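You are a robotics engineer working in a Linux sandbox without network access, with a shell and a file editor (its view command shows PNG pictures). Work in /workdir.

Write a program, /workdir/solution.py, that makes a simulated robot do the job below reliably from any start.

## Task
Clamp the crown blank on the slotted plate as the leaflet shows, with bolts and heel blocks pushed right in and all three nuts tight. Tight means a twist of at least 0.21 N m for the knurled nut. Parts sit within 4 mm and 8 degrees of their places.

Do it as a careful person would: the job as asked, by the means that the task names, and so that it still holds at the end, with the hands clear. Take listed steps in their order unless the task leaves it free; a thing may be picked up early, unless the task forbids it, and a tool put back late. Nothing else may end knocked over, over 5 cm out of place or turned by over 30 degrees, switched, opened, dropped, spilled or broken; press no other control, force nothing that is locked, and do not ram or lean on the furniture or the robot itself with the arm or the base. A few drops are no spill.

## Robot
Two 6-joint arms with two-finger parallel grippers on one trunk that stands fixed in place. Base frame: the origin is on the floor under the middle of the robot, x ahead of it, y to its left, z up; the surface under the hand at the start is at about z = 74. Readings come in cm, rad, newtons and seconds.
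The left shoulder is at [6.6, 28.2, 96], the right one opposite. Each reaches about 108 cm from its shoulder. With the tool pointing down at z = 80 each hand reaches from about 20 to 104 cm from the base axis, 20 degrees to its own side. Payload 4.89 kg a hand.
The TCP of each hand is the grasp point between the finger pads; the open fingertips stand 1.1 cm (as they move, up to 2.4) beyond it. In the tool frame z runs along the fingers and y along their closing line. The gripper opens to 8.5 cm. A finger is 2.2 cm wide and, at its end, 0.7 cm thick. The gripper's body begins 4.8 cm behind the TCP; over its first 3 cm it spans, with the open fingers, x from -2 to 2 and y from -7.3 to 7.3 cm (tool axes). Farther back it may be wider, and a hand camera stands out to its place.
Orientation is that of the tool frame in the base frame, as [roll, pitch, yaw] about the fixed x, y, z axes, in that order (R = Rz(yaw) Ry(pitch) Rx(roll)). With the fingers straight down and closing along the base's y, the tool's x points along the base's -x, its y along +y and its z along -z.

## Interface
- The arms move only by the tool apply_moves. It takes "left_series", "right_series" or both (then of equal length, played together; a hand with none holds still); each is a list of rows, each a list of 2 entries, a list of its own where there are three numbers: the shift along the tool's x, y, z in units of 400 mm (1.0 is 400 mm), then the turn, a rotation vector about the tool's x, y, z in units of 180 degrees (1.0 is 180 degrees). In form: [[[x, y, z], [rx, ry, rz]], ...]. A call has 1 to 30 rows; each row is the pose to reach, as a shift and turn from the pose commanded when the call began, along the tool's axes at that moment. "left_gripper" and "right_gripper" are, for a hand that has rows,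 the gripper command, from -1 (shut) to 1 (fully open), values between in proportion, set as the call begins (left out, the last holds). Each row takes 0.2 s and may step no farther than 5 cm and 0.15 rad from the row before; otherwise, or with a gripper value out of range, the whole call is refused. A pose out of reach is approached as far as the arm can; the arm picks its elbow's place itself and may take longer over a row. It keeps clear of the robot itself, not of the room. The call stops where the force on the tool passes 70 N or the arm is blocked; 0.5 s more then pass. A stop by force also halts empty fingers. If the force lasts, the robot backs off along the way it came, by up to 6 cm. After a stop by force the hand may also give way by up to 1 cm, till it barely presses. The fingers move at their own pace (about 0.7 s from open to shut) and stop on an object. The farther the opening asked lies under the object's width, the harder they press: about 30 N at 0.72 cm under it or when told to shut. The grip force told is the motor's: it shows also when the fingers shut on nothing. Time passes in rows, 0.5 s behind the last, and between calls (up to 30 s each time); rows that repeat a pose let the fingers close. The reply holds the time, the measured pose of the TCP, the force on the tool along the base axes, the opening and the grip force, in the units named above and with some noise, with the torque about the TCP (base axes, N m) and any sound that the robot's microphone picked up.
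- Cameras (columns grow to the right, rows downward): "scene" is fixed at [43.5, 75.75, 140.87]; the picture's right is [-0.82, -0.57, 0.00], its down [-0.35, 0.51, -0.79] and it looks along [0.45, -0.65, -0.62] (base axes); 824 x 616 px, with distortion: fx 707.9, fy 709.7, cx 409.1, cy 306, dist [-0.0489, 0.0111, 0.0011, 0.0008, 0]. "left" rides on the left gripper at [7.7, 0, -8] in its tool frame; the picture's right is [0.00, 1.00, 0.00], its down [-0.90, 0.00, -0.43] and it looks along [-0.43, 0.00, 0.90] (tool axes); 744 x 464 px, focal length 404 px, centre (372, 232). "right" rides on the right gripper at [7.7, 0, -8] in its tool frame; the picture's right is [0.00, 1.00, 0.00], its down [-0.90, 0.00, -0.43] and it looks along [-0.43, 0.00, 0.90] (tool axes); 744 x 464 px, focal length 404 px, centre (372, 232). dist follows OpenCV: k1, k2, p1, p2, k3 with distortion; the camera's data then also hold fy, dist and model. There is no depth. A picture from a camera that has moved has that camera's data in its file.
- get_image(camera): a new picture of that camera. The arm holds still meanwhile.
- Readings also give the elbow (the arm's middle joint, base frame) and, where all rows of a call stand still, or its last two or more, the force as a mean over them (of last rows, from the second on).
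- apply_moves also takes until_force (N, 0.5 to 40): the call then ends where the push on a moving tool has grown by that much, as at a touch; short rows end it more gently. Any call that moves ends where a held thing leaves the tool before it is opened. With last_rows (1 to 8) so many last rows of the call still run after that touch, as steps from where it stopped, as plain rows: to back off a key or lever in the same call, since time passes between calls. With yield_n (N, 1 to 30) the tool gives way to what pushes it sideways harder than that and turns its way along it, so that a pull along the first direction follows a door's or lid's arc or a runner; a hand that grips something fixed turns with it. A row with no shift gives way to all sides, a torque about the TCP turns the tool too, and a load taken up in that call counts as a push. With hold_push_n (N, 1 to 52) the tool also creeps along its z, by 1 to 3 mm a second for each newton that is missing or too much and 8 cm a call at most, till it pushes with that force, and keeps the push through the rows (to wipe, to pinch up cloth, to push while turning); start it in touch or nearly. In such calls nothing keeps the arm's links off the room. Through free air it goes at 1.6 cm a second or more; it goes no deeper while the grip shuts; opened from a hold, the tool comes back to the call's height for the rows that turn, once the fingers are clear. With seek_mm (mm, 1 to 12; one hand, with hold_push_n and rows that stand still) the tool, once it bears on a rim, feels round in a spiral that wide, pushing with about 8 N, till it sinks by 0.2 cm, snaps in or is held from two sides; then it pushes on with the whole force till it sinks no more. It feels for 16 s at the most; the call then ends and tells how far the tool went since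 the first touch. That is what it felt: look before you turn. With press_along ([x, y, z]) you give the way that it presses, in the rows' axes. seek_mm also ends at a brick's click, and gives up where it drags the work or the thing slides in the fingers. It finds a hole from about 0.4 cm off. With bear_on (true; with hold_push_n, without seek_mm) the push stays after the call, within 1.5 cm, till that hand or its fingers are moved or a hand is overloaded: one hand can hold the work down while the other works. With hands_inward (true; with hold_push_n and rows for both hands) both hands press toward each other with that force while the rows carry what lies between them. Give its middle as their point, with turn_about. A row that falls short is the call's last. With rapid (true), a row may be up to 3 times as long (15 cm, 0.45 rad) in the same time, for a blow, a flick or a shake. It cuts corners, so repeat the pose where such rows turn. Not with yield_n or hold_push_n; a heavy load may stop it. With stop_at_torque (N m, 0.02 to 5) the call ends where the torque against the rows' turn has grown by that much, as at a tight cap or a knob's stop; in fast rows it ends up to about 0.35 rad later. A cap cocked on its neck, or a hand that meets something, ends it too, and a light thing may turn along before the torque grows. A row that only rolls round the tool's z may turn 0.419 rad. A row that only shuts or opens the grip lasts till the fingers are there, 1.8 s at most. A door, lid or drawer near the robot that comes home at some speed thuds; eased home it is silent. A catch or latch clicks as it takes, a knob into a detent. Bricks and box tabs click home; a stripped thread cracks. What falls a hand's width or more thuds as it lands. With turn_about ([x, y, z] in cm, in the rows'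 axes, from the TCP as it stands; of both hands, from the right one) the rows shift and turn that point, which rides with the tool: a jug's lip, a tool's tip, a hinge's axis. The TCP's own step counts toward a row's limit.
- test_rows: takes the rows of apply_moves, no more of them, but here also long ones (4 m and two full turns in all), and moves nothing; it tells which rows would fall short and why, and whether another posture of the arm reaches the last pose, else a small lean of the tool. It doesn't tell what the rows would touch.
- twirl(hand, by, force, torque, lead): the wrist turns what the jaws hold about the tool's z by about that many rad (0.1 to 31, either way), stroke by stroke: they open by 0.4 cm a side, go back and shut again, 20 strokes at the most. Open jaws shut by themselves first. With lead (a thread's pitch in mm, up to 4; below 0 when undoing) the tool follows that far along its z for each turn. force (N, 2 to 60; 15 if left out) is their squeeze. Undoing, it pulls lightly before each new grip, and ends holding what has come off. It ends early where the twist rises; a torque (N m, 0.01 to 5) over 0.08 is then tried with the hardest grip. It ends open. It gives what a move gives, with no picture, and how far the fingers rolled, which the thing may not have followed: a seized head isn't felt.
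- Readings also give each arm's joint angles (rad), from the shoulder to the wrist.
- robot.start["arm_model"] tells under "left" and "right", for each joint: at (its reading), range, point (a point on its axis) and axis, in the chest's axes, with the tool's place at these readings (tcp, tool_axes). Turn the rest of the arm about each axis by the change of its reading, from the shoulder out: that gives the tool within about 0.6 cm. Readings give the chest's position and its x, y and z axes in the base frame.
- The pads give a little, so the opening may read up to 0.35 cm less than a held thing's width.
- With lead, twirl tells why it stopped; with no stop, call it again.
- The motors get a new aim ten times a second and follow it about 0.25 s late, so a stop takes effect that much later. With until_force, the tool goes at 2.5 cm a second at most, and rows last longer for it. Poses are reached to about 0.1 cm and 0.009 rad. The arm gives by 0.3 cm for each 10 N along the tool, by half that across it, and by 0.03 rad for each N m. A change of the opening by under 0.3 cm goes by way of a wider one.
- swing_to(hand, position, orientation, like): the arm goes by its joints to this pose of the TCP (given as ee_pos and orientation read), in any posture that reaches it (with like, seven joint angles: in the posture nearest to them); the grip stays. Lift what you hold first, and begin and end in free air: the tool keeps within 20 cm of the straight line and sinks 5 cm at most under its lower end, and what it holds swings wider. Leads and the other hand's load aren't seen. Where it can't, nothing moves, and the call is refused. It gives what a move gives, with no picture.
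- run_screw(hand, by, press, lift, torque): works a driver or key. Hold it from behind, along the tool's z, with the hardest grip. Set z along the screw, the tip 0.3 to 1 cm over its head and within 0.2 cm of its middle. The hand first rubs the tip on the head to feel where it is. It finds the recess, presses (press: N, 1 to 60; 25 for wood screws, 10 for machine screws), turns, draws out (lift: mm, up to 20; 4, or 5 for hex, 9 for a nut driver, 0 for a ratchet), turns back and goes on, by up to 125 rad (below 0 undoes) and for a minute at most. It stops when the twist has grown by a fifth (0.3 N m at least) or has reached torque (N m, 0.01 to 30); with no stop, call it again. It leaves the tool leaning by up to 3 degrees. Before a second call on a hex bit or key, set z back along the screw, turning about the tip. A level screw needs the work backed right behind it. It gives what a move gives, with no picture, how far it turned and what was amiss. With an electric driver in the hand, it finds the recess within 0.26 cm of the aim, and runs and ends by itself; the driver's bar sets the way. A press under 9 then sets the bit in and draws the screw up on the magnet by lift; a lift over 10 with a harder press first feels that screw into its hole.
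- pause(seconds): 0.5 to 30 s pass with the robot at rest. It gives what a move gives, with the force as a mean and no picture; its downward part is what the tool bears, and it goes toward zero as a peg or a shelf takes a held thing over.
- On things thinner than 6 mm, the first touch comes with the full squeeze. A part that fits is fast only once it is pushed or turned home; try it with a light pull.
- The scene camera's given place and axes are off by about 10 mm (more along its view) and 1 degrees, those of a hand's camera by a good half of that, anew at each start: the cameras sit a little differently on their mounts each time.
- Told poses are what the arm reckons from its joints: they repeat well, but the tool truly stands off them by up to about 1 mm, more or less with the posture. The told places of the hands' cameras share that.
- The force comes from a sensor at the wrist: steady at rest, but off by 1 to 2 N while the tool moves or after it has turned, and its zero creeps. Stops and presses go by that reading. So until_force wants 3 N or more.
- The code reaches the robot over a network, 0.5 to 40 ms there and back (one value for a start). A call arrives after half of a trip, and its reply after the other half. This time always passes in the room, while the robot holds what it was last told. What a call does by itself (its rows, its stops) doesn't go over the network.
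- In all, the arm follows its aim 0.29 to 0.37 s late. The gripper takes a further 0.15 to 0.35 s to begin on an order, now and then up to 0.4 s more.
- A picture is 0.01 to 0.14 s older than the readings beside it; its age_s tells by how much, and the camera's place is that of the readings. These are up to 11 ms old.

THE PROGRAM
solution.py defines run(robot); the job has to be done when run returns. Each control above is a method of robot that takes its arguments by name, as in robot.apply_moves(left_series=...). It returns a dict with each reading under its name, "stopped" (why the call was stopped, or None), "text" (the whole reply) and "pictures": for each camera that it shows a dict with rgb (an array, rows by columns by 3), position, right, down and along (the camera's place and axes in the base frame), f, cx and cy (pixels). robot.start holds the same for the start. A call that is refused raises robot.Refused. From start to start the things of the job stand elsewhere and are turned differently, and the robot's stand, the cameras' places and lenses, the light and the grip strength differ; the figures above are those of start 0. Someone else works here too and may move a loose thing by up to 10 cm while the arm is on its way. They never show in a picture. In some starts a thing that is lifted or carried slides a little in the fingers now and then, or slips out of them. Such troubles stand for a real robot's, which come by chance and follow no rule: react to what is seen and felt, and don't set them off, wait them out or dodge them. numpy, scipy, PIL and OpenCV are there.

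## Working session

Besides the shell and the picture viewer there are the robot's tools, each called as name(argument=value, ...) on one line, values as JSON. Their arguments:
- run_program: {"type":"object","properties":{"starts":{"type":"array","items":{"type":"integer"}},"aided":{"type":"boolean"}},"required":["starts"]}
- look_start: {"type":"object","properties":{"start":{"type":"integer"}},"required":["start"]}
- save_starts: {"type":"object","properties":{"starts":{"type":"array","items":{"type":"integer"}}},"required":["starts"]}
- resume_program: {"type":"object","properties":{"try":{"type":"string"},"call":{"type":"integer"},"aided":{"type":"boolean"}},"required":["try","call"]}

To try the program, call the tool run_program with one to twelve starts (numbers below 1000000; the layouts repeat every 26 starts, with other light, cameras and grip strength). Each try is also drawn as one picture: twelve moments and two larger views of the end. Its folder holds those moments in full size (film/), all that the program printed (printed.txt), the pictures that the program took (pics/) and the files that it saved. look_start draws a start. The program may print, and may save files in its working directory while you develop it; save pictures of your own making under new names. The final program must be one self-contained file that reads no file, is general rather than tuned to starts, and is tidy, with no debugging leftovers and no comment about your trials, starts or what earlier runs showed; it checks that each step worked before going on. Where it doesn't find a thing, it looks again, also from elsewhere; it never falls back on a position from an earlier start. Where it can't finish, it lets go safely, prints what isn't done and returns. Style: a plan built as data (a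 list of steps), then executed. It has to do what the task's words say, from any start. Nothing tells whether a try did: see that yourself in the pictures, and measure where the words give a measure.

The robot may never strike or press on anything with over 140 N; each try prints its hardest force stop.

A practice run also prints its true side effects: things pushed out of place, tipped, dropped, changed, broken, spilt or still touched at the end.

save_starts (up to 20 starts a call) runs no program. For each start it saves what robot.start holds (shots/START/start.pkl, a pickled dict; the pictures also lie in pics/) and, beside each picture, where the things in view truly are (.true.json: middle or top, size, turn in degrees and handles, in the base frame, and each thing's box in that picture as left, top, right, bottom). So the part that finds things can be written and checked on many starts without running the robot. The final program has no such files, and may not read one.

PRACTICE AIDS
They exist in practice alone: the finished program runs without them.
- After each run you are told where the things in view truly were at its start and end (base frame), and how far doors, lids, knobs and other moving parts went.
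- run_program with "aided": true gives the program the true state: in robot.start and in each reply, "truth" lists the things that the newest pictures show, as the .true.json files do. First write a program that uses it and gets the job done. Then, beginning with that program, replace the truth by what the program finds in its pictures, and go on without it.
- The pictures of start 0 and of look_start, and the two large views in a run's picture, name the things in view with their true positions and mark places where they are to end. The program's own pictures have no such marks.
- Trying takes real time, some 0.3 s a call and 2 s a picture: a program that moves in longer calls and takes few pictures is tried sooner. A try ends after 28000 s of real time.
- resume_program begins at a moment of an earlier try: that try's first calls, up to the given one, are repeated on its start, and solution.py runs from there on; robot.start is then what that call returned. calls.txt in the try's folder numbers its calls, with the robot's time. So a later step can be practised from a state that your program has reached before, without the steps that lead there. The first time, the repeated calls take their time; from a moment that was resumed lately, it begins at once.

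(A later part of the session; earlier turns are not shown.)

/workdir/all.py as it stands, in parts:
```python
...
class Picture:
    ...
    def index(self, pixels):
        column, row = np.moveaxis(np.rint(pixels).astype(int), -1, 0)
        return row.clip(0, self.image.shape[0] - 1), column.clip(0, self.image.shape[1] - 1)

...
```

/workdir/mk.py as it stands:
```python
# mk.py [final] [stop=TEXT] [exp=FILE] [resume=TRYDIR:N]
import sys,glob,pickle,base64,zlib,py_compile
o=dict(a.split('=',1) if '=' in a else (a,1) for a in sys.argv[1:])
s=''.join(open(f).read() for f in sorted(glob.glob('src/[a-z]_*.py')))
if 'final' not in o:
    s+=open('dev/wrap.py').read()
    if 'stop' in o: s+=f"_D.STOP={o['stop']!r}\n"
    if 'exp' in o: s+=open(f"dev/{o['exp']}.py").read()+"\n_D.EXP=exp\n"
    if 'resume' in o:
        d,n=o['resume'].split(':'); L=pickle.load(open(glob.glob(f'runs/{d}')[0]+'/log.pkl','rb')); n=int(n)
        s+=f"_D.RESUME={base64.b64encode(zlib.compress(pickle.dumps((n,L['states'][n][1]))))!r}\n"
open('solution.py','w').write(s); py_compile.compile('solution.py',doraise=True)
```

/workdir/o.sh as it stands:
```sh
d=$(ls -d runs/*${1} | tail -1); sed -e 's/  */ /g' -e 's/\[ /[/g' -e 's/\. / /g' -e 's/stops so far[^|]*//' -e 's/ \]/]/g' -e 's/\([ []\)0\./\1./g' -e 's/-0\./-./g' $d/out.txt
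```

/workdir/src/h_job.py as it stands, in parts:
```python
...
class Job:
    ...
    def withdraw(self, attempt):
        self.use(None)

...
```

```bash
cd /workdir; python3 s.py '015*' | cut -c1-200 | head -120
```

```text
# 015_start1 [565 1092] end
  [30 42] plan rest button R from [67 -34.1 75.1] to [81.4 6.7 76.1] 1s
   [37 76] ! [] stopped in row 18 : the held thing left the tool
   seat the rest button of the right slot: the part slipped out of the fingers
  [105 190] plan tee bolt L from [84.7 30.7 77.9] to [85.7 -.8 75.2] 1s
   [114 212] in_hand 1.14 .70 d [.26 0 1.11] ry -.01 err[-.1 .05 -.03]/0
  [197 374] plan strap clamp L from [63.9 19.3 74.7] to [85.7 -.8 79.5] 1s
   [205 391] in_hand .24 .75 d [.05 0 .23] ry .01 err[-.08 .07 .04]/-0 tilt1
# 015_start2 [859 1546] end
  [132 245] plan heel block R from [75 10.2 76.1] to [86.9 -7.9 75.2] 0s
   [140 262] ! [] stopped in row 7 : the held thing left the tool
   seat the heel block of the right slot: the part slipped out of the fingers
   [150 275] stock 0s {} ['heel block [71.6 8.9 75.1] .63']
  [150 275] plan heel block R from [80.8 12.9 76.1] to [86.9 -7.9 75.2] 0s
   [158 292] in_hand .36 .54 d [.06 0 .36] ry .02 err[.02 -.11 -.03]/0 tilt1
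  [178 319] plan heel block L from [72.7 30.7 76.1] to [86.9 5.8 75.2] 0s
   [187 339] in_hand inf .01 d [0 0 .] ry .00 err[.47 -.41 2.94]/2
   seat the heel block of the left slot: the heel block has slid in the fingers
   [188 340] ! [] stopped in row 1 : the held thing left the tool
   let go: the part slipped out of the fingers
   [198 354] stock 1s {} ['heel block [71.6 8.9 75.1] .63']
  [348 622] plan knurled nut R from [89.3 -36.7 74.8] to [77.4 -1.1 82.] 0s
   tighten the near nut to .32 N m: the nut keeps on turning
   tighten the near nut to .32 N m: the nut keeps on turning
   tighten the near nut to .32 N m: the nut keeps on turning
   tighten the near nut to .32 N m: the nut keeps on turning
# 015_start3 [550 1073] end
# 015_start4 [611 1136] end
  [44 95] plan rest button R from [62.2 -24.8 75.1] to [81.4 -13.6 76.2] 0s
   [51 109] ! [] stopped in row 8 : the held thing left the tool
   seat the rest button of the left slot: the part slipped out of the fingers
   [61 122] stock 1s {'rest button': np.int64(1)} []
   [61 122] stock 1s {'rest button': np.int64(1)} []
   [69 133] stock 1s {'rest button': np.int64(1)} []
   [69 133] stock 1s {'rest button': np.int64(1)} []
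   [78 148] stock 2s {'rest button': np.int64(1)} []
   [78 148] stock 2s {'rest button': np.int64(1)} []
  [78 148] plan rest button R from [62.2 -20.3 75.1] to [81.4 -13.6 76.2] 0s
   [99 184] stock 0s {'rest button': 1} []
   [99 184] stock 0s {'rest button': 1} []
   [107 193] stock 2s {} ['rest button [58.9 -26 74.8] .50']
   [107 193] plan rest button* R cost 7.4 tilt(-48,42) from [58.9 -26 74.8] to [65 -22.5 74.] 1s
  [135 237] plan crown blank R from [76.7 -33.3 75.9] to [82.9 -10.9 78.] 0s
   [143 251] in_hand .31 .80 d [.02 -0 .31] ry .00 err[-.09 -0 -.01]
  [227 429] plan heel block L from [83.5 13.5 76.2] to [75 -10.9 75.2] 0s
   [236 447] in_hand 1.11 .61 d [-.15 0 1.1] ry -.01 err[-.15 .08 .16]/-0
  [358 641] plan knurled nut R from [89.6 -41.9 74.8] to [77.3 -10.9 82.1] 0s
   look the clamp over: out of place: heel block
# 015_start6 [744 1385] end
  [149 288] plan heel block L from [84.9 20.8 76.2] to [87 5.9 75.2] 0s
   [152 296] confirm False .00 d [0 0 .] err[-3.81 2.02 -.02]/1
   seat the heel block of the left slot: the heel block is no longer where it was
  [277 512] plan knurled nut R from [65.8 -24.5 74.8] to [85.8 -5.8 82.1] 0s
   [284 525] ! [] stopped in row 8 : the held thing left the tool
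   seat the knurled nut of the right slot: the part slipped out of the fingers
   [294 538] stock 0s {} ['knurled nut [65.6 -26.1 74.8] .63']
  [294 538] plan knurled nut R from [75.2 -23.8 74.8] to [85.8 -5.8 82.1] 0s
   [301 552] ! [] stopped in row 9 : the held thing left the tool
   seat the knurled nut of the right slot: the part slipped out of the fingers
   [311 565] stock 0s {} ['knurled nut [65.6 -26.1 74.8] .63']
   [341 616] plan knurled nut* R cost 6.8 tilt(-47,43) from [65.6 -26.1 74.8] to [65.7 -10.7 75.4] 1s
  [355 640] plan knurled nut R from [67.2 -10.6 75.4] to [77.4 -.9 82.1] 3s
   seat the knurled nut of the near slot: the knurled nut lies otherwise than planned for
  [359 650] plan knurled nut R from [66.6 -10.7 75.4] to [77.4 -.9 82.1] 4s
   tighten the left nut to .32 N m: the nut keeps on turning
# 015_start7 [572 1079] end
# 015_start17 [545 1061] end
  [72 139] plan crown blank R from [76.5 -31.3 75.8] to [83.1 -10.8 77.9] 0s
   [83 163] ! ['seek_mm'] : [-.11, -.01, .01]|stopped in row 2 : it sank and bears again, or is held from two sides
# 015_start22 [581 1108] end
  [30 39] plan rest button R from [73.3 -14.7 75.2] to [81.5 1.7 76.2] 1s
   [41 87] ! ['seek_mm'] : [-.07, -.06, .03]|stopped in row 2 : it sank and bears again, or is held from two sides
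  [166 313] plan heel block L from [94.2 34.6 76.2] to [75.1 -.9 75.3] 0s
   [173 327] ! [] stopped in row 12 : the held thing left the tool
   seat the heel block of the near slot: the part slipped out of the fingers
  [257 474] plan washer R from [91 -25.9 76.1] to [85.8 3.9 81.7] 1s
   [265 488] in_hand .06 .35 d [-.06 0 .] ry .00 err[.12 0 .] tilt3
```

```bash
cd /workdir && cat > n.py <<'E'
import sys,glob,re
for d in sorted(glob.glob('runs/'+sys.argv[1])):
    o=d[5:]; on=False
    for l in open(d+'/out.txt'):
        w=l.split()
        if '== tighten' in l: o+=('\n ' if not on or w[-3]!=lv else ' |')+' %s%s:'%(w[5][0],w[-3][1:]); on=True; lv=w[-3]
        elif '==' in l: on=False
        elif on and w[2]=='stroke':
            g=lambda k:w[w.index(k)+1].replace('0.','.'); o+=' '+('H'+g('done') if 'hit' in w else g('tw')); sq=g('sq')
        elif on and w[2]=='twist': o+=' ='+w[4][1:]
    print(o,'sq',sq)
E
python3 n.py '015_start[12346]'; bash o.sh 015_start2 | grep -A12 "near nut to .32" | grep stroke | head -8;  bash o.sh 015_start4 | grep seen | cut -c1-120 | sed 's/np.float64//g; s/array//'| head -11
```

```text
015_start1
  l.12: -.01 .02 .05 .02 H.81 | n.12: .00 .05 .01 .04 H.60 | r.12: .01 .04 .02 .05 H.60
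  r.24: H.69 | n.24: .15 H.11 | l.24: H.47
  l.32: H.35 | n.32: H.40 | r.32: H.42 sq 36.80
015_start2
  l.12: -.05 -.03 -.05 -.04 .00 H.06 | n.12: -.05 -.05 -.03 -.01 .05 H.05 | r.12: .01 -.02 .00 .02 .09 H.02
  r.24: H.60 | n.24: H.68 | l.24: .12 H.54
  l.32: H.12 | n.32: .17 .08 .14 .08 .09 .13 .15 .11 .19 .18 .19 .15
  n.32: .11 .08 .05 .09 .06 .08 .02 .02 .04 .05 .05 .10
  n.32: .06 .08 .11 .10 .10 .12 .07 .17 .15 .16 .18 .20
  n.32: .20 .23 .20 .22 .17 .17 .18 .20 .13 .11 .16 .13 sq 21.80
015_start3
  l.12: .04 .09 .09 H1.03 H.65 | n.12: .08 .09 .10 .11 H.41 | r.12: .04 .05 .05 .08 H.64
  r.24: H.68 | n.24: .19 H.33 | l.24: H.60
  l.32: H.38 | n.32: H.27 | r.32: H.47 sq 33.60
015_start4
  l.12: .06 -.02 .00 -.01 H1.02 | n.12: -.01 .03 -.05 -.02 H.77 | r.12: -.02 -.03 -.01 .06 H.97
  r.24: H.69 | n.24: H.57 | l.24: H.59
  n.32: H.31 | r.32: .20 H.04 sq 34.00
015_start6
  l.12: .02 .02 .06 .02 H.58 H.26 | n.12: -.01 .06 .06 .06 H.81 | r.12: .04 .07 .05 .10 H.64
  r.24: .14 H.17 | n.24: .13 H.14 | l.24: H.29
  l.32: .22 .22 .18 .21 .16 .14 .08 .10 .08 .05 .11 .09
  l.32: .07 .11 .08 .10 .16 .17 .17 .16 .14 .20 .22 H.04 | n.32: H.46 | r.32: H.40 sq 29.10
[603 1130] stroke l .49 done .48 .32 tw .17 sq 21.30 F [-1.8 -3.8 -.1] tilt 0
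[608 1139] stroke l .49 done .48 .32 tw .08 sq 21.60 F [-.5 -.7 -.3] tilt 0
[613 1147] stroke l .49 done .49 .32 tw .14 sq 22.10 F [-.2 -1 -.1] tilt 0
[618 1156] stroke l .49 done .47 .32 tw .08 sq 21.40 F [.2 -.7 -.3] tilt 0
[623 1163] stroke l .49 done .48 .32 tw .09 sq 21.70 F [-.8 -.5 -.4] tilt 0
[628 1172] stroke l .49 done .48 .32 tw .13 sq 21.50 F [-.2 -1.4 .1] tilt 0
[633 1180] stroke l .49 done .48 .32 tw .15 sq 21.90 F [-1.3 -3 -.2] tilt 0
[638 1188] stroke l .49 done .48 .32 tw .11 sq 22.10 F [-.5 -1 .8] tilt 0
[602 1119] twist seen crown blank ((0.76), ([.03, -.01, 0]), (0.0))
[602 1119] twist seen heel block ((0.47), ([.02, -.07, -0]), (0.7))
[602 1119] twist seen heel block ((0.46), ([.05, -.03, 0]), (0.1))
[602 1119] twist seen heel block ((0.33), ([-.01, .04, 0]), (2.3))
[602 1119] twist seen strap clamp ((0.68), ([-0 , -.04, 0]), (0.5))
[602 1119] twist seen strap clamp ((0.72), ([.05, .01, 0]), (0.9))
[602 1119] twist seen strap clamp ((0.66), ([-.03, .02, 0]), (0.8))
[602 1119] twist seen knurled nut ((0.82), ([-.02, .04, 0]), (0.0))
[602 1119] twist seen knurled nut ((0.82), ([-.01, -.04, 0]), (0.0))
[602 1119] twist seen knurled nut ((0.86), ([.05, -.01, 0]), (0.0))
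[610 1131] twist seen crown blank ((0.77), ([.03, -.01, -0]), (0.0))
```

```bash
cd /workdir
grep -n "== tighten" runs/015_start2/out.txt | sed -n '4,8p'; cat > dev/n4.py <<'E'
def exp(j,R):
    j.withdraw(0)
E
N=$(grep "== tighten the near nut to 0.32" runs/015_start2/out.txt | head -1 | sed 's/\[\([0-9]*\).*/\1/'); echo $N; python3 mk.py stop="tighten" exp=n4 resume=015_start2:$N
```

```text
244:[568 1060] == tighten the right nut to 0.24 N m
247:[574 1072] == tighten the near nut to 0.24 N m
250:[580 1085] == tighten the left nut to 0.24 N m
254:[592 1111] == tighten the left nut to 0.32 N m
257:[598 1120] == tighten the near nut to 0.32 N m
598
```

```bash
cd /workdir && ls && wc -l src/*.py && cat mk.py && cat src/h_job.py
```

```text
__pycache__
all.py
dev
ed.py
geo.py
lib.py
mk.py
mk.sh
mont.py
n.py
o.sh
par.sh
pics
rl.py
runs
s.py
shots
solution.py
src
start0
t1.py
t10.py
t11.py
t12.py
t13.py
t14.py
t15.py
t16.py
t2.py
t3.py
t4.py
t5.py
t6.py
t7.py
t8.py
t9.py
tr.py
v
x0.pkl
x1.pkl
x2.pkl
  116 src/a_geometry.py
   92 src/b_shapes.py
  218 src/c_catalogue.py
  207 src/d_vision.py
  127 src/e_arm.py
  297 src/f_world.py
  224 src/g_planning.py
  349 src/h_job.py
   49 src/i_plan.py
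 1679 total
# mk.py [final] [stop=TEXT] [exp=FILE] [resume=TRYDIR:N]
import sys,glob,pickle,base64,zlib,py_compile
o=dict(a.split('=',1) if '=' in a else (a,1) for a in sys.argv[1:])
s=''.join(open(f).read() for f in sorted(glob.glob('src/[a-z]_*.py')))
if 'final' not in o:
    s+=open('dev/wrap.py').read()
    if 'stop' in o: s+=f"_D.STOP={o['stop']!r}\n"
    if 'exp' in o: s+=open(f"dev/{o['exp']}.py").read()+"\n_D.EXP=exp\n"
    if 'resume' in o:
        d,n=o['resume'].split(':'); L=pickle.load(open(glob.glob(f'runs/{d}')[0]+'/log.pkl','rb')); n=int(n)
        s+=f"_D.RESUME={base64.b64encode(zlib.compress(pickle.dumps((n,L['states'][n][1]))))!r}\n"
open('solution.py','w').write(s); py_compile.compile('solution.py',doraise=True)

# ------------------------------------------------------------- doing the work

OVERVIEW = ((70, 33, 38, 20), (95, 33, 42, 35), (95, 11, 42, 35), (70, 11, 38, 20))     # x, y, distance, slant
PLATE_VIEWS = ((29, 0, 15, 8.5), (27, -65, 30, 5), (27, 65, 20, 2.5))   # distance, heading, slant, finger gap
IN_PLACE = (0.3, rad(6.5))      # a part counts as seated within this distance and angle
FREE_RUN = 31.5                 # so far a nut turns freely, less a margin


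class Job:
    """The skills, and what has been achieved so far."""

    def __init__(self, robot):
        self.arms = [Arm(robot, "left"), Arm(robot, "right")]
        self.world = World()
        self.planner = Planner(self.world, self.arms)
        self.seated = {}        # (kind, slot): the part
        self.turned = dict.fromkeys(range(3), 0.0)      # slot: how far its nut has been run down
        self.twists = dict.fromkeys(range(3), 0.0)      # slot: the twist that its nut was felt to bear
        self.faults = None      # what the last inspection found
        self.load = None        # the part in the active hand, with its pose in the tool frame
        self.last_seen = None   # where the latest part went missing

    # ---- getting about

    def use(self, arm):
        for other in self.arms:
            if other is not arm and apart(other.pose, other.rest)[0] > 3:
                self.travel(other, other.rest)
        self.planner.active = arm

    def travel(self, arm, goal, gap=None):
        """Goes up, across and down. An empty hand stays above all loose parts, a load as low as it can."""
        ends, things = (arm.pose, goal), self.world.things
        lowest = self.world.table + 12 * (self.load is None and norm((goal - arm.pose)[:2, 3]) > 3)
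        for level in max(lowest, min(T[2, 3] for T in ends)) + np.arange(0, 22, 1.5):
            corners = [arm.within_reach(raised(T, max(0, level - T[2, 3]))) for T in ends]
            poses = np.array(arm.route(*corners, 1.0))
            balls = [arm_balls(arm, poses, width) for width in (arm.gap, gap or arm.gap)]
            if self.load:
                points = apply(self.load.pose, self.load.kind.shape.points[::4])
                balls += [as_balls(carried(raised(poses, -sag), points)) for sag in (0, self.load.kind.sag - 0.4)]
            if self.world.clearance(np.hstack(balls).reshape(-1, 4), things) > 1.2:
                break
        arm.move(*corners, goal, gap=gap)

    # ---- looking

    def view(self, arm, point, distance, heading, slant, gap=WIDE_OPEN):
        self.use(arm)
        self.travel(arm, arm.viewpoint(point, distance, heading, slant), gap)
        return arm.look()

    def overview(self, arm, shift=0.0):
        return [self.view(arm, (x - shift, (y + shift) * arm.sign, self.world.table), distance - abs(shift), 0, rad(slant))
                for x, y, distance, slant in OVERVIEW]

    def plate_views(self, arm, point, farther):
        return [self.view(arm, point, distance + farther, arm.heading_to(point) + rad(heading) * arm.sign, rad(slant), gap)
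                for distance, heading, slant, gap in PLATE_VIEWS]

    def survey(self, attempt):
        """Calibrates both hand cameras on the plate, then maps the table and what is on it."""
        world, pictures, plate = self.world, [], None
        for arm in self.arms:
            arm.frame, arm.mount = np.eye(4), CAMERA_MOUNT
            wide = self.overview(arm, (0, 4, -4)[attempt % 3])
            centre = spot_plate(wide, (85, 0, world.table), (24, 40)) if plate is None else plate[:3, 3]
            if centre is None:
                self.arms.reverse()
                raise Setback("the plate is not to be seen")
            close = self.plate_views(arm, centre + PLATE_TOP * UP, attempt)
            seen = calibrate(arm, close + wide[2:], centre)
            if seen is None:
                raise Setback("the pictures of the plate do not agree")
            plate = seen if plate is None else plate
            arm.frame = plate @ inverse(seen)
            pictures += wide + close
        world.plate, world.table = Thing(PLATE, plate, fixed=True), plate[2, 3]
        world.things = [world.plate]
        world.map_table(pictures)
        world.find_leaflet(pictures)
        world.take_stock(pictures)

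    def surveyed(self):
        return self.world.plate is not None

    def look_for(self, kind, attempt):
        """Seeks missing parts: close to where one was last seen, then all over the table."""
        world, pictures = self.world, []
        point = np.r_[(world.plate.middle if self.last_seen is None else self.last_seen)[:2], world.table + 1]
        arms = sorted(self.arms, key=lambda arm: norm(arm.base - point) - 15 * (arm is self.planner.active))

        def around():
            return [self.view(arms[0], point, distance, arms[0].heading_to(point) + turn + 0.2 * (attempt % 3 - 1), slant)
                    for distance, turn, slant in ((30, 0, 0.3), (25, -1.0, 0.5), (25, 1.0, 0.5))]

        for views in (around, *(lambda arm=arm: self.overview(arm, (4, -4, 0)[attempt % 3]) for arm in arms)):
            pictures = views() + pictures
            for on_fixtures in (False, True):
                world.take_stock(pictures, on_fixtures)
                world.search_seats(kind, [slot for slot in range(kind.count) if (kind, slot) not in self.seated], pictures)
                if world.lacking(kind) <= 0:
                    return

    def lose(self, part):
        self.world.things, self.last_seen = self.world.besides(part), part.middle

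    # ---- picking and placing

    def take(self, move):
        """Looks at the part from close by and grips it."""
        arm, part, grip, planned = move.arm, move.part, move.grip, move.part.pose
        self.use(arm)
        self.travel(arm, raised(move.start @ grip.tool, hover_height(part)), min(grip.width + 3, WIDE_OPEN))
        if not self.world.confirm(part, arm.look()):
            self.lose(part)
            raise Setback(f"the {part.kind.name} is no longer where it was")
        if not np.less(offset_between(part.kind, planned, part.pose), (0.5, 0.2)).all():
            raise Setback(f"the {part.kind.name} lies otherwise than planned for")
        target = part.pose @ inverse(planned) @ move.start @ grip.tool
        arm.move(raised(target, hover_height(part) - 1.2), gap=grip.width + SLACK)
        self.lose(part)
        if arm.feel(target) > 0.3:
            raise Setback(f"the fingers met something on their way to the {part.kind.name}")
        miss = (inverse(arm.pose) @ target)[:3, 3] * (1, 0, 1)
        arm.set_gap(0)
        if abs(arm.gap - grip.width) > 0.25:
            arm.set_gap(max(arm.gap, grip.width) + SLACK)
            raise Setback(f"the fingers did not close on the {part.kind.name} as they should")
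        self.load = Thing(part.kind, pose(miss) @ inverse(grip.tool))

    def lift(self, arm):
        """Lifts the load off gently, and leaves it if something holds it."""
        start = arm.pose
        if arm.feel(raised(start, 1.2), UP, force=20) > 0.5:
            arm.move(start)
            self.release(arm, 0)
            raise Setback("the part does not come off freely")

    def in_hand(self, picture):
        """Notes how the load sits in the fingers. Gives how far it has slid, or inf if it is not seen."""
        kind, due = self.load.kind, Thing(self.load.kind, picture.tool @ self.load.pose)
        closing = unit(picture.tool[:3, 1] * (1, 1, 0))
        axes, spin = np.c_[np.cross(closing, UP), closing, UP], 0.1 * (kind is BOLT and lean_of(due.pose) < 0.3)

        def find(slide, give, tip):
            seen = Thing(kind, fit(kind.shape, raised(due.pose, -slide), [picture], (0.1, 0.02, give, 0, tip, spin),
                                   (8, 5, 3, 2), axes=axes))
            aside = norm((seen.middle - due.middle)[:2])
            return replace(seen, score=picture.likeness(kind, seen.pose)[0] - min(1.5 * aside ** 2, 0.15) + 0.08 * (not tip))

        best = best_find([find(0, 0.03, 0)] + [find(slide, 0.2, 0.1) for slide in np.arange(0, kind.sag, 0.3)])
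        if best.score < PLAUSIBLE:
            return np.inf
        self.load.pose = inverse(picture.tool) @ best.pose
        return norm(best.middle - due.middle)

    def release(self, arm, lift):
        """Opens the fingers and draws them off."""
        self.last_seen, self.load = apply(arm.pose, self.load.middle), None
        arm.set_gap(arm.gap + SLACK)
        arm.move(raised(arm.pose, lift), step=1.5)

    def lower(self, arm, target, seat):
        """Lowers the load into its hole or over its pin, feeling round if it lands on the rim."""
        beyond = 0 if seat.drop else 0.3
        allowed = max(0.3, 0.65 * (seat.entry - seat.drop) if seat.drop else 0.4 * seat.entry)
        arm.move(raised(target, arm.pose[2, 3] - target[2, 3] - 0.5))
        if arm.feel(raised(target, -beyond)) > allowed + beyond and seat.entry:
            arm.play([arm.pose] * 2, hold_push_n=8, seek_mm=3)
            arm.feel(raised(arm.pose, target[2, 3] - beyond - arm.pose[2, 3]))
        return arm.pose[2, 3] - target[2, 3] < allowed

    def bring(self, move, seat):
        """Carries the load over the start of its way and lowers it there."""
        arm, kind = move.arm, self.load.kind
        for _ in range(3):
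            self.travel(arm, raised(move.way[0], seat.entry + kind.sag + 1) @ inverse(self.load.pose))
            picture = arm.look()
            slide = self.in_hand(picture)
            tools = move.way @ inverse(self.load.pose)
            if move.final:
                tools = self.world.plate_drift([picture], [Thing(kind, picture.tool @ self.load.pose)]) @ tools
            room = self.world.clearance(arm_balls(arm, tools, arm.gap).reshape(-1, 4), self.world.things)
            if slide > 1.5 or (slide > 0.25 and (room < 0 or np.isinf(arm.strain(tools)).any())):
                raise Setback(f"the {kind.name} has slid in the fingers")
            if self.lower(arm, tools[0], seat):
                return
        raise Setback(f"the {kind.name} does not go into its place")

    def slide_home(self, arm, way):
        """Pushes the load along its slot till it butts, giving way to the slot's sides."""
        inward = unit((way[-1] - way[0])[:3, 3])
        for force in (10, 14, 18):
            left = (way[-1] - arm.pose @ self.load.pose)[:3, 3] @ inward
            if arm.feel(shifted(arm.pose, (left + 0.5) * inward), inward, force, yield_n=3) < 0.68:
                return

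    def leave(self, move, seat):
        """Takes the load to the end of its way, lets go and looks whether it stays there."""
        arm, kind = move.arm, self.load.kind
        if move.captive:
            aligned = move.way[0] @ inverse(self.load.pose)
            arm.play(arm.route(arm.pose, raised(aligned, (arm.pose - aligned)[2, 3]), 0.1), until_force=8)
        if seat.run:
            self.slide_home(arm, move.way)
        if seat.turn:
            arm.turn(seat.turn, (arm.pose @ self.load.pose)[:3, 3])
        part = Thing(kind, raised(move.way[-1], -seat.drop))
        self.release(arm, hover_height(part))
        arm.set_gap(min(arm.gap + 2, WIDE_OPEN))
        picture = arm.look()
        if not self.world.confirm(part, picture):
            raise Setback(f"the {kind.name} is not where it was put")
        self.world.things.append(part)
        if move.final:
            part.pose = inverse(self.world.plate_drift([picture])) @ part.pose

    def set_down(self, arm):
        """Puts the load on a free spot of the table, as it is held."""
        part = Thing(self.load.kind, arm.pose @ self.load.pose)
        grip, bottom = Grip(None, arm.gap, 0), arm_balls(arm, arm.pose, arm.gap)[:, 2].min()
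        spots = self.planner.free_spots(part, lambda spots: 0.05 * norm(spots - part.middle), 12)
        ends = np.array([shifted(arm.pose, spot - (*part.middle[:2], bottom - 0.15)) for spot in spots])
        costs = self.planner.crowding(arm, ends, grip, self.world.things) + arm.strain(raised(ends, 8))
        end = ends[np.argmin(costs + 0.2 * np.arange(len(ends)))]
        self.travel(arm, raised(end, 2 * part.kind.shape.radius + 1))
        arm.feel(end)
        self.release(arm, 2 * part.kind.shape.radius + 1)

    def let_go(self, attempt):
        """Leaves the working hand empty and clear; a load that can't be carried off is put down where it is."""
        arm = self.planner.active or self.arms[0]
        arm.play([arm.pose] * 3)
        if self.load and arm.gap > 0.3 and not attempt:
            self.set_down(arm)
        elif self.load:
            if arm.gap > 0.3:
                arm.feel(raised(arm.pose, self.world.table + 2.6 - arm.pose[2, 3]))
            self.release(arm, 0)
        elif arm.squeeze > 1.5:
            arm.set_gap(arm.gap + SLACK)
        arm.move(raised(arm.pose, max(0, self.world.table + 13 - arm.pose[2, 3])), step=1.5)

    def note_seats(self, kind):
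        """Counts the loose parts that are seen in their places as seated."""
        for part, slot in product(self.world.loose(kind), range(kind.count)):
            seat = SEATS[kind].pose(self.world.plate.pose, slot)
            if (kind, slot) not in self.seated and np.less(offset_between(kind, part.pose, seat), IN_PLACE).all():
                self.seated[kind, slot], part.fixed = part, True

    def seat(self, kind, slot, attempt):
        """Makes one move toward a part of this kind in this place."""
        if self.world.lacking(kind) > 0:
            self.look_for(kind, attempt)
            self.note_seats(kind)
        if not self.is_seated(kind, slot):
            if not self.world.loose(kind):
                raise Setback(f"no {kind.name} is to be found")
            move = self.planner.next_move(kind, slot)
            seat = SEATS[kind] if move.final else Seat(0, 0)
            self.take(move)
            if not move.captive:
                self.lift(move.arm)
                self.bring(move, seat)
            self.leave(move, seat)
            self.note_seats(kind)

    def is_seated(self, kind, slot):
        return (kind, slot) in self.seated

    # ---- turning the nuts

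    def strokes(self, slot, longest, count):
        """Sets the open fingers round the nut anew for each stroke. Yields the arm, the nut's middle and the angle."""
        nut = self.seated[NUT, slot]
        nut.pose = SEATS[NUT].pose(self.world.plate.pose, slot) @ pose((-0.06, 0, 0))
        arm, first, angle = self.planner.stroke(nut, longest)
        self.use(arm)
        self.travel(arm, raised(first, 4), NUT.pinches[0].width + SLACK)
        drift = self.world.plate_drift([arm.look()])
        first, middle = drift @ first, apply(drift, nut.middle)
        if arm.feel(first) > 0.3:
            raise Setback("the fingers met something on their way to the nut")
        for _ in range(count):
            yield arm, middle, angle
            arm.turn(wrap(yaw_of(arm.pose) - yaw_of(first) + angle / 2) - angle / 2, middle)
            arm.move(first)
        raise Setback("the nut keeps on turning")

    def run_down(self, slot, attempt):
        """Spins the nut most of the way down, with a grip so light that it would slip on a stop."""
        for arm, middle, angle in self.strokes(slot, 4.6, 70):
            angle = min(angle, FREE_RUN + 0.1 - self.turned[slot])
            arm.play([arm.pose] * 6, NUT.pinches[0].width - 0.4)
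            arm.turn(angle, middle)
            arm.set_gap(NUT.pinches[0].width + SLACK)
            self.turned[slot] += angle
            if self.is_down(slot):
                return

    def is_down(self, slot):
        return self.turned[slot] >= FREE_RUN

    def tighten(self, slot, twist, attempt):
        """Turns the nut slowly till it bears the twist. The sensor's drift over each stroke is taken off."""
        asked = twist
        for arm, middle, angle in self.strokes(slot, 1.35 - 2.7 * twist, 12):
            before = arm.torque[2]
            arm.set_gap(0)
            stopped = arm.turn(angle, middle, angle / 10, stop_at_torque=float(asked))
            arm.set_gap(NUT.pinches[0].width + SLACK)
            if "torque" in (stopped or ""):
                self.twists[slot] = asked - (arm.torque[2] - before)
                asked = min(asked + (twist - self.twists[slot]) / 2, twist + 0.1)
            if self.is_tight(slot, twist):
                return

    def is_tight(self, slot, twist):
        return self.twists[slot] > twist - 0.04

    # ---- finishing

    def inspect(self, attempt):
        """Looks the clamp over from three sides."""
        world, arm = self.world, self.planner.active
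        pictures = self.plate_views(arm, world.plate.middle + 3 * UP, attempt - 3)
        plate, self.faults = world.plate_drift(pictures) @ world.plate.pose, []
        for slot in range(3):
            self.seated[NUT, slot].pose = replace(SEATS[NUT], height=NUT_HOME).pose(plate, slot)
        for (kind, slot), part in self.seated.items():
            if kind in (BLANK, HEEL, STRAP, NUT):
                due, part.fixed = part.pose if kind is NUT else SEATS[kind].pose(plate, slot), False
                seen, part.fixed = world.weigh(kind, due, pictures, least=0.3), True
                if not (seen and seen.score > 0.35 and np.less(offset_between(kind, due, seen.pose), (0.4, rad(8))).all()):
                    self.faults.append(kind.name)
        if self.faults:
            raise Setback("out of place: " + ", ".join(self.faults))

    def passed(self):
        return self.faults == []

    def withdraw(self, attempt):
        self.use(None)

    def withdrawn(self):
        return all(apart(arm.pose, arm.rest)[0] < 3 for arm in self.arms)
```

```bash
cd /workdir && cat src/i_plan.py src/e_arm.py; cat dev/wrap.py; ls dev; cat dev/n4.py
```

```text
# ------------------------------------------------------------------- the plan

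@dataclass(frozen=True)
class Step:
    text: str
    action: callable            # action(job, *what, attempt)
    check: callable             # check(job, *what) tells whether it is done
    what: tuple = ()
    attempts: int = 8


NEAR, RIGHT, LEFT = enumerate(("near", "right", "left"))
ROUNDS = [(RIGHT, NEAR, LEFT), (LEFT, NEAR, RIGHT)] * 2
TWISTS = (0.12, 0.24, 0.32)     # N m; the nuts are drawn up in turn, so that the blank stays level
PLAN = [
    Step("find the plate and the parts", Job.survey, Job.surveyed, attempts=4),
    *(Step(f"seat the {kind.name}" + f" of the {name} slot" * (kind.count > 1), Job.seat, Job.is_seated, (kind, slot))
      for kind in SEATS for slot, name in (RIGHT, LEFT, NEAR)[-kind.count:]),
    *(Step(f"run the {name} nut down", Job.run_down, Job.is_down, (slot,), 4) for slot, name in ROUNDS[0]),
    *(Step(f"tighten the {name} nut to {twist} N m", Job.tighten, Job.is_tight, (slot, twist), 4)
      for twist, order in zip(TWISTS, ROUNDS[1:]) for slot, name in order),
    Step("look the clamp over", Job.inspect, Job.passed, attempts=2),
    Step("take the hands clear", Job.withdraw, Job.withdrawn, attempts=3),
]


def attempt(robot, text, action, *arguments):
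    """Runs an action. Tells whether it ended without a setback."""
    try:
        action(*arguments)
        return True
    except (Setback, robot.Refused) as setback:
        print(f"{text}: {setback}")
        return False


def run(robot):
    job, made = Job(robot), dict.fromkeys(PLAN, 0)
    while undone := [step for step in PLAN if not step.check(job, *step.what)]:
        step = undone[0]
        if made[step] == step.attempts:
            attempt(robot, "take the hands clear", job.withdraw, 0)
            print("Not done:", "; ".join(step.text for step in undone if not step.check(job, *step.what)))
            return
        if not attempt(robot, step.text, step.action, job, *step.what, made[step]):
            any(attempt(robot, "let go", job.let_go, k) for k in range(3))
        made[step] += 1
    print("The crown blank is clamped and all three nuts are tight.")
# ------------------------------------------------------------------- the arms

class Setback(Exception):
    """Something did not go as planned."""


FULL_STRETCH = 81.1             # of upper arm and forearm, less a margin
FULL_ROLL = 2.95                # of the last joint, less a margin


class Arm:
    """One arm with its hand and camera. Poses are those of the TCP."""

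    def __init__(self, robot, side):
        self.robot, self.side, self.sign = robot, side, 1 if side == "left" else -1
        self.base = np.add(robot.start["chest position"], robot.start["arm_model"][side]["point"][0])
        self.frame = np.eye(4)          # from what this arm reckons to the frame that both share
        self.mount = CAMERA_MOUNT
        self.lag = np.zeros(3)          # from the told pose to the one that the camera's data give
        self.table_tint = np.array([0.19, 0.3, 4.9])
        self.rest = tool_pose(self.base + (44, 6 * self.sign, 9))
        self.read(robot.start)

    def read(self, reply):
        readings = {name: reply[f"{self.side}_{name}"] for name in
                    ("ee_pos", "orientation", "ft_force", "wrist_torque", "finger_gap", "finger_force")}
        self.told = pose(readings["ee_pos"], Rotation.from_euler("xyz", readings["orientation"]).as_rotvec())
        self.force, self.torque = np.array(readings["ft_force"]), np.array(readings["wrist_torque"])
        self.gap, self.squeeze = readings["finger_gap"], readings["finger_force"]

    @property
    def pose(self):
        return self.frame @ shifted(self.told, self.lag)

    def look(self):
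        picture = Picture(self, self.robot.get_image(camera=self.side)["pictures"][self.side])
        self.lag = picture.told[:3, 3] - self.told[:3, 3]
        return picture

    def posture(self, poses):
        """For these poses: the arm's stretch, the last joint's angle and the places of two wrist joints."""
        wrist = poses[..., :3, 3] - 24.2 * poses[..., :3, 2]
        out = wrist - self.base
        heading = np.arctan2(out[..., 1], out[..., 0]) + self.sign * np.arcsin(13.4 / np.maximum(norm(out[..., :2]), 14))
        across = np.stack([-np.sin(heading), np.cos(heading), 0 * heading], -1)
        ahead = unit(np.cross(poses[..., :3, 2], across))
        joints = np.stack([wrist - 10 * ahead, wrist - 10 * ahead + 13.4 * self.sign * across], -2)
        roll = np.arctan2(-(ahead * poses[..., :3, 1]).sum(-1), -(ahead * poses[..., :3, 0]).sum(-1))
        return norm(joints[..., 1, :] - self.base), roll, joints

    def strain(self, poses):
        """How awkward these poses are; inf where they are out of reach."""
        stretch, roll, _ = self.posture(poses)
        lean = np.arccos(np.clip(-poses[..., 2, 2], -1, 1))
        able = (stretch < FULL_STRETCH) & (abs(roll) < FULL_ROLL) & (lean < rad(56))
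        able &= self.sign * poses[..., 1, 3] > -24
        return np.where(able, (lean / rad(30)) ** 2 + 0.6 * ramp(stretch, 78, FULL_STRETCH) + 0.12 * abs(roll), np.inf)

    def heading_to(self, point):
        return np.arctan2(point[1] - self.base[1], point[0] - self.base[0])

    def within_reach(self, T):
        for _ in range(3):
            excess = max(0, self.posture(T)[0] - FULL_STRETCH - 0.1)
            T = shifted(T, excess * unit((self.base - T[:3, 3]) * (1, 1, 0)))
        return T

    def viewpoint(self, point, distance, heading, slant):
        """The pose from which the camera sees the point above the fingers, at this slant from the vertical."""
        T = tool_pose(point, heading, slant - 0.29)
        return self.within_reach(T @ pose(-CAMERA_MOUNT[:3, 3] - distance * np.array([-np.sin(0.29), 0, np.cos(0.29)])))

    def route(self, A, B, step=4.5):
        """Poses from A to B, which turn the way that the last joint can go."""
        first, last = self.posture(A)[1], self.posture(B)[1]
        A, B = A @ about_z(first), B @ about_z(last)
        distance, angle = apart(A, B)
        count = int(max(distance / step, (angle + abs(last - first)) / 0.14)) + 1
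        return [self.within_reach(between(A, B, share) @ about_z(-first - share * (last - first)))
                for share in np.arange(1, count + 1) / count]

    def play(self, poses, gap=None, **options):
        """Goes through the poses. Gives the reason if it stopped short, else None."""
        if gap is not None:
            options[f"{self.side}_gripper"] = float(np.clip(2 * gap / WIDE_OPEN - 1, -1, 1))
        for first in range(0, len(poses), 30):
            steps = inverse(self.pose) @ np.array(poses[first:first + 30])
            rows = [[(step[:3, 3] / 40).tolist(), (rotvec_of(step) / PI).tolist()] for step in steps]
            reply = self.robot.apply_moves(**{f"{self.side}_series": rows}, **options)
            self.read(reply)
            if "left the tool" in (reply["stopped"] or ""):
                raise Setback("the part slipped out of the fingers")
            if reply["stopped"] or "out of reach" in reply["text"]:
                return reply["stopped"] or "out of reach"
        return None

    def move(self, *corners, gap=None, step=4.5):
        """Goes through free air, with a short halt at each corner."""
        poses, last = [], self.pose
        for corner in map(self.within_reach, corners):
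            if sum(apart(last, corner)) > 0.02:
                poses += poses[-1:] + self.route(last, corner, step)
                last = corner
        stopped = self.play(poses or [last], gap)
        if stopped:
            raise Setback(stopped)

    def feel(self, T, way=-UP, force=5, **options):
        """Goes along a line to T till something pushes back. Gives how far short it stopped."""
        def shortfall():
            return (T - self.pose)[:3, 3] @ way
        rest = np.arange(0, 30) * 0.2 + np.arange(-6, 24).clip(0) * 0.3
        self.play([shifted(T, -left * way) for left in rest[::-1] if left <= max(shortfall(), 0)],
                  until_force=force, **options)
        return shortfall()

    def turn(self, angle, centre, step=0.4, **options):
        """Turns the hand clockwise about an upright line; only a plain roll can take long steps."""
        axis, centre, step = ((self.pose[:3, 2], self.pose[:3, 3], step) if self.pose[2, 2] < -0.999
                              else (-UP, centre, min(step, 0.14)))
        count = int(abs(angle) / step) + 1
        return self.play([turned(self.pose, angle * k / count * axis, centre) for k in range(1, count + 1)], **options)

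    def set_gap(self, gap):
        self.play([self.pose], gap)



# ---- dev wrapper
import pickle as _pk, sys as _sys, traceback as _tb, time as _tm, base64 as _b64, zlib as _zl
np.set_printoptions(suppress=True,precision=2,linewidth=250)
_K={k.name:k for k in MOVABLE+(LEAFLET,PLATE)}
class _D: n=0; t=0; log=[]; states={}; job=None; truth=[]; rep=None; RESUME=None; EXP=None; STOP=None
def _p(*a): print(f'[{_D.n} {_D.t:.0f}]',*[('%.2f'%x if isinstance(x,(float,np.floating)) else x) for x in a],flush=True)
def _state(j):
    w=j.world
    return dict(arms=[(a.side,a.frame,a.mount,a.lag,a.table_tint) for a in j.arms],things=[(t.kind.name,t.pose,t.fixed,t.score) for t in w.things],table=w.table,spots=w.spots,
      seated={(k.name,s):w.things.index(t) for (k,s),t in j.seated.items() if t in w.things},active=j.planner.active and j.planner.active.side,load=j.load and (j.load.kind.name,j.load.pose),last=j.last_seen,twists=dict(j.twists),turned=dict(j.turned))
def _restore(j,s):
    w=j.world; A={a.side:a for a in j.arms}
    for side,*v in s['arms']: a=A[side]; a.frame,a.mount,a.lag,a.table_tint=v
    w.things=[Thing(_K[n],*v) for n,*v in s['things']]; w.table=s['table']; w.spots=s['spots']; w.plate=next((t for t in w.things if t.kind is PLATE),None)
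    j.seated={(_K[n],k):w.things[i] for (n,k),i in s['seated'].items()}; j.planner.active=A.get(s['active']); j.load=s['load'] and Thing(_K[s['load'][0]],s['load'][1]); j.last_seen=s['last']; j.twists.update(s['twists']); j.turned.update(s.get('turned',{}))
def _vs(t):
    c=[u for u in _D.truth or [] if u['name']=={'washer':'clamp washer'}.get(t.kind.name,t.kind.name)]
    if not c: return ''
    u=min(c,key=lambda u:norm(u['centre']-t.middle)); s='err%s'%(t.middle-u['centre'])
    if t.kind.symmetry<3: s+='/%.0f'%np.degrees(wrap(yaw_of(t.pose)-rad(u['yaw']),2*PI/t.kind.symmetry))
    return s+(' tilt%s'%u['tilt'] if u['tilt'] else '')
class _R:
    def __init__(s,r): s.r=r; s.start=r.start; s.Refused=r.Refused
    def __getattr__(s,name):
        def f(**k):
            _D.n+=1
            rep=getattr(s.r,name)(**k); _D.t=rep.get('time_s',_D.t)
            if name=='get_image':
                _D.truth=rep.get('truth'); a=[a for a in _D.job.arms if a.side==k['camera']]
                sh=dict(rep['pictures'][k['camera']]); del sh['rgb']
                _D.log.append(dict(n=_D.n,side=k['camera'],gap=a[0].gap if a else 0,shot=sh,truth=_D.truth,state=_state(_D.job),by=_sys._getframe(2).f_code.co_name))
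            else:
                _D.rep=rep
                if rep['stopped'] and 'asked' not in rep['stopped'] or 'out of reach' in rep['text'] or 'seek_mm' in k or any(x and not x.startswith(('left','right','time_s','chest','stop')) for x in rep['text'].split('\n')):
                    _p('  !',[x for x in k if x[-6:] not in('series','ripper')],'|'.join(x for x in rep['text'].split('\n') if not x.startswith(('left_','right_','time_s','chest')))[:300])
            return rep
        return f
def _hook(cls,name,after=None,before=None):
    f=getattr(cls,name)
    def g(*a,**k):
        b=before(*a,**k) if before else None; r=f(*a,**k)
        if after: after(r,b,*a,**k)
        return r
    setattr(cls,name,g)
def _desc(m):
    a=m.start@m.grip.tool; b=m.way[0]@m.grip.tool; t=lambda T:np.degrees(np.arctan2(-T[2,0],-T[2,2]))
    return '%s%s %s cost %.1f tilt(%d,%d) from %s to %s'%(m.part.kind.name,'' if m.final else '*',m.arm.side[0].upper(),m.cost,round(t(a)),round(t(b)),m.part.middle.round(1),m.way[-1][:3,3].round(1))
def _init(r,b,j,*a):
    _D.job=j
    if _D.RESUME: _D.n,s=_pk.loads(_zl.decompress(_b64.b64decode(_D.RESUME))); _restore(j,s)
_hook(Job,'__init__',_init)
_hook(Planner,'next_move',lambda r,b,*a:_p(' plan',_desc(r),'%.0fs'%(_tm.process_time()-b)),lambda *a:_tm.process_time())
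_hook(World,'confirm',lambda r,b,w,t,p,*a,**k:_p('  confirm',r,p.likeness(t.kind,t.pose,w.besides(t))[0],'d',t.middle-b,_vs(t)),lambda w,t,*a,**k:t.middle)
def _ih(r,b,j,p):
    t=Thing(j.load.kind,p.tool@j.load.pose); _p('  in_hand',r,p.likeness(t.kind,t.pose)[0],'d',j.load.middle-apply(b,t.kind.shape.middle),'ry',rotvec_of(j.load.pose@inverse(b))[1],_vs(t))
_hook(Job,'in_hand',_ih,lambda j,p:j.load.pose)
_hook(Arm,'feel',lambda r,b,a,T,*x,**k:_p('  feel',r,'e',(a.pose-T)[:3,3],'F',a.force,'hit' if _D.rep['stopped'] else ''))
_hook(World,'take_stock',lambda r,b,w,*a,**k:_p(' stock %.0fs'%(_tm.process_time()-b),{k.name:w.lacking(k) for k in MOVABLE if w.lacking(k)},['%s %s %.2f'%(t.kind.name,t.middle.round(1),t.score) for t in w.loose() if t.score<CERTAIN or lean_of(t.pose)>.1]),lambda *a,**k:_tm.process_time())
def _tn(r,b,a,angle,*x,**k):
    if angle>0: _p('stroke',a.side[0],angle,'done',-wrap(yaw_of(a.pose)-b[0]+angle/2)+angle/2,k.get('stop_at_torque',''),'hit' if r else '','tw',a.torque[2]-b[1],'sq',a.squeeze,'F',a.force,'tilt %.0f'%np.degrees(lean_of(a.pose@TOOL_DOWN)))
_hook(Arm,'turn',_tn,lambda a,*x,**k:(yaw_of(a.pose),a.torque[2]))
_hook(Job,'tighten',lambda r,b,j,slot,*a:_p('twist',slot,j.twists[slot]))
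_hook(World,'weigh',lambda r,b,w,k,T,*a,**kw:_p('twist seen',k.name,r and (r.score.round(2),(r.pose-T)[:3,3],np.degrees(offset_between(k,T,r.pose)[1]).round(1))) if _sys._getframe(2).f_code.co_name=='inspect' else 0)
_attempt,_run=attempt,run
class _Stop(Exception): pass
def attempt(robot,text,*a):
    _p('==',text); _D.states[_D.n]=(text,_state(_D.job))
    if _D.STOP and _D.STOP in text: raise _Stop
    return _attempt(robot,text,*a)
def run(robot):
    o=_sys.stdout; _sys.stdout=open('out.txt','w'); R=_R(robot)
    try:
        try: _run(R)
        except _Stop:
            if _D.EXP: _D.EXP(_D.job,R)
    except Exception: _tb.print_exc(file=_sys.stdout); print('crash',file=o)
    _p('end'); _D.states[_D.n]=('end',_state(_D.job))
    _pk.dump(dict(start={k:v for k,v in robot.start.items() if k!='pictures'},log=_D.log,states=_D.states),open('log.pkl','wb')); _sys.stdout.flush()
arm1.py
base0.py
e1.py
e2.py
e3.py
e4.py
e5.py
kin0.py
lib0.py
n1.py
n2.py
n3.py
n4.py
s1.py
wrap.py
x1.py
def exp(j,R):
    j.withdraw(0)
```

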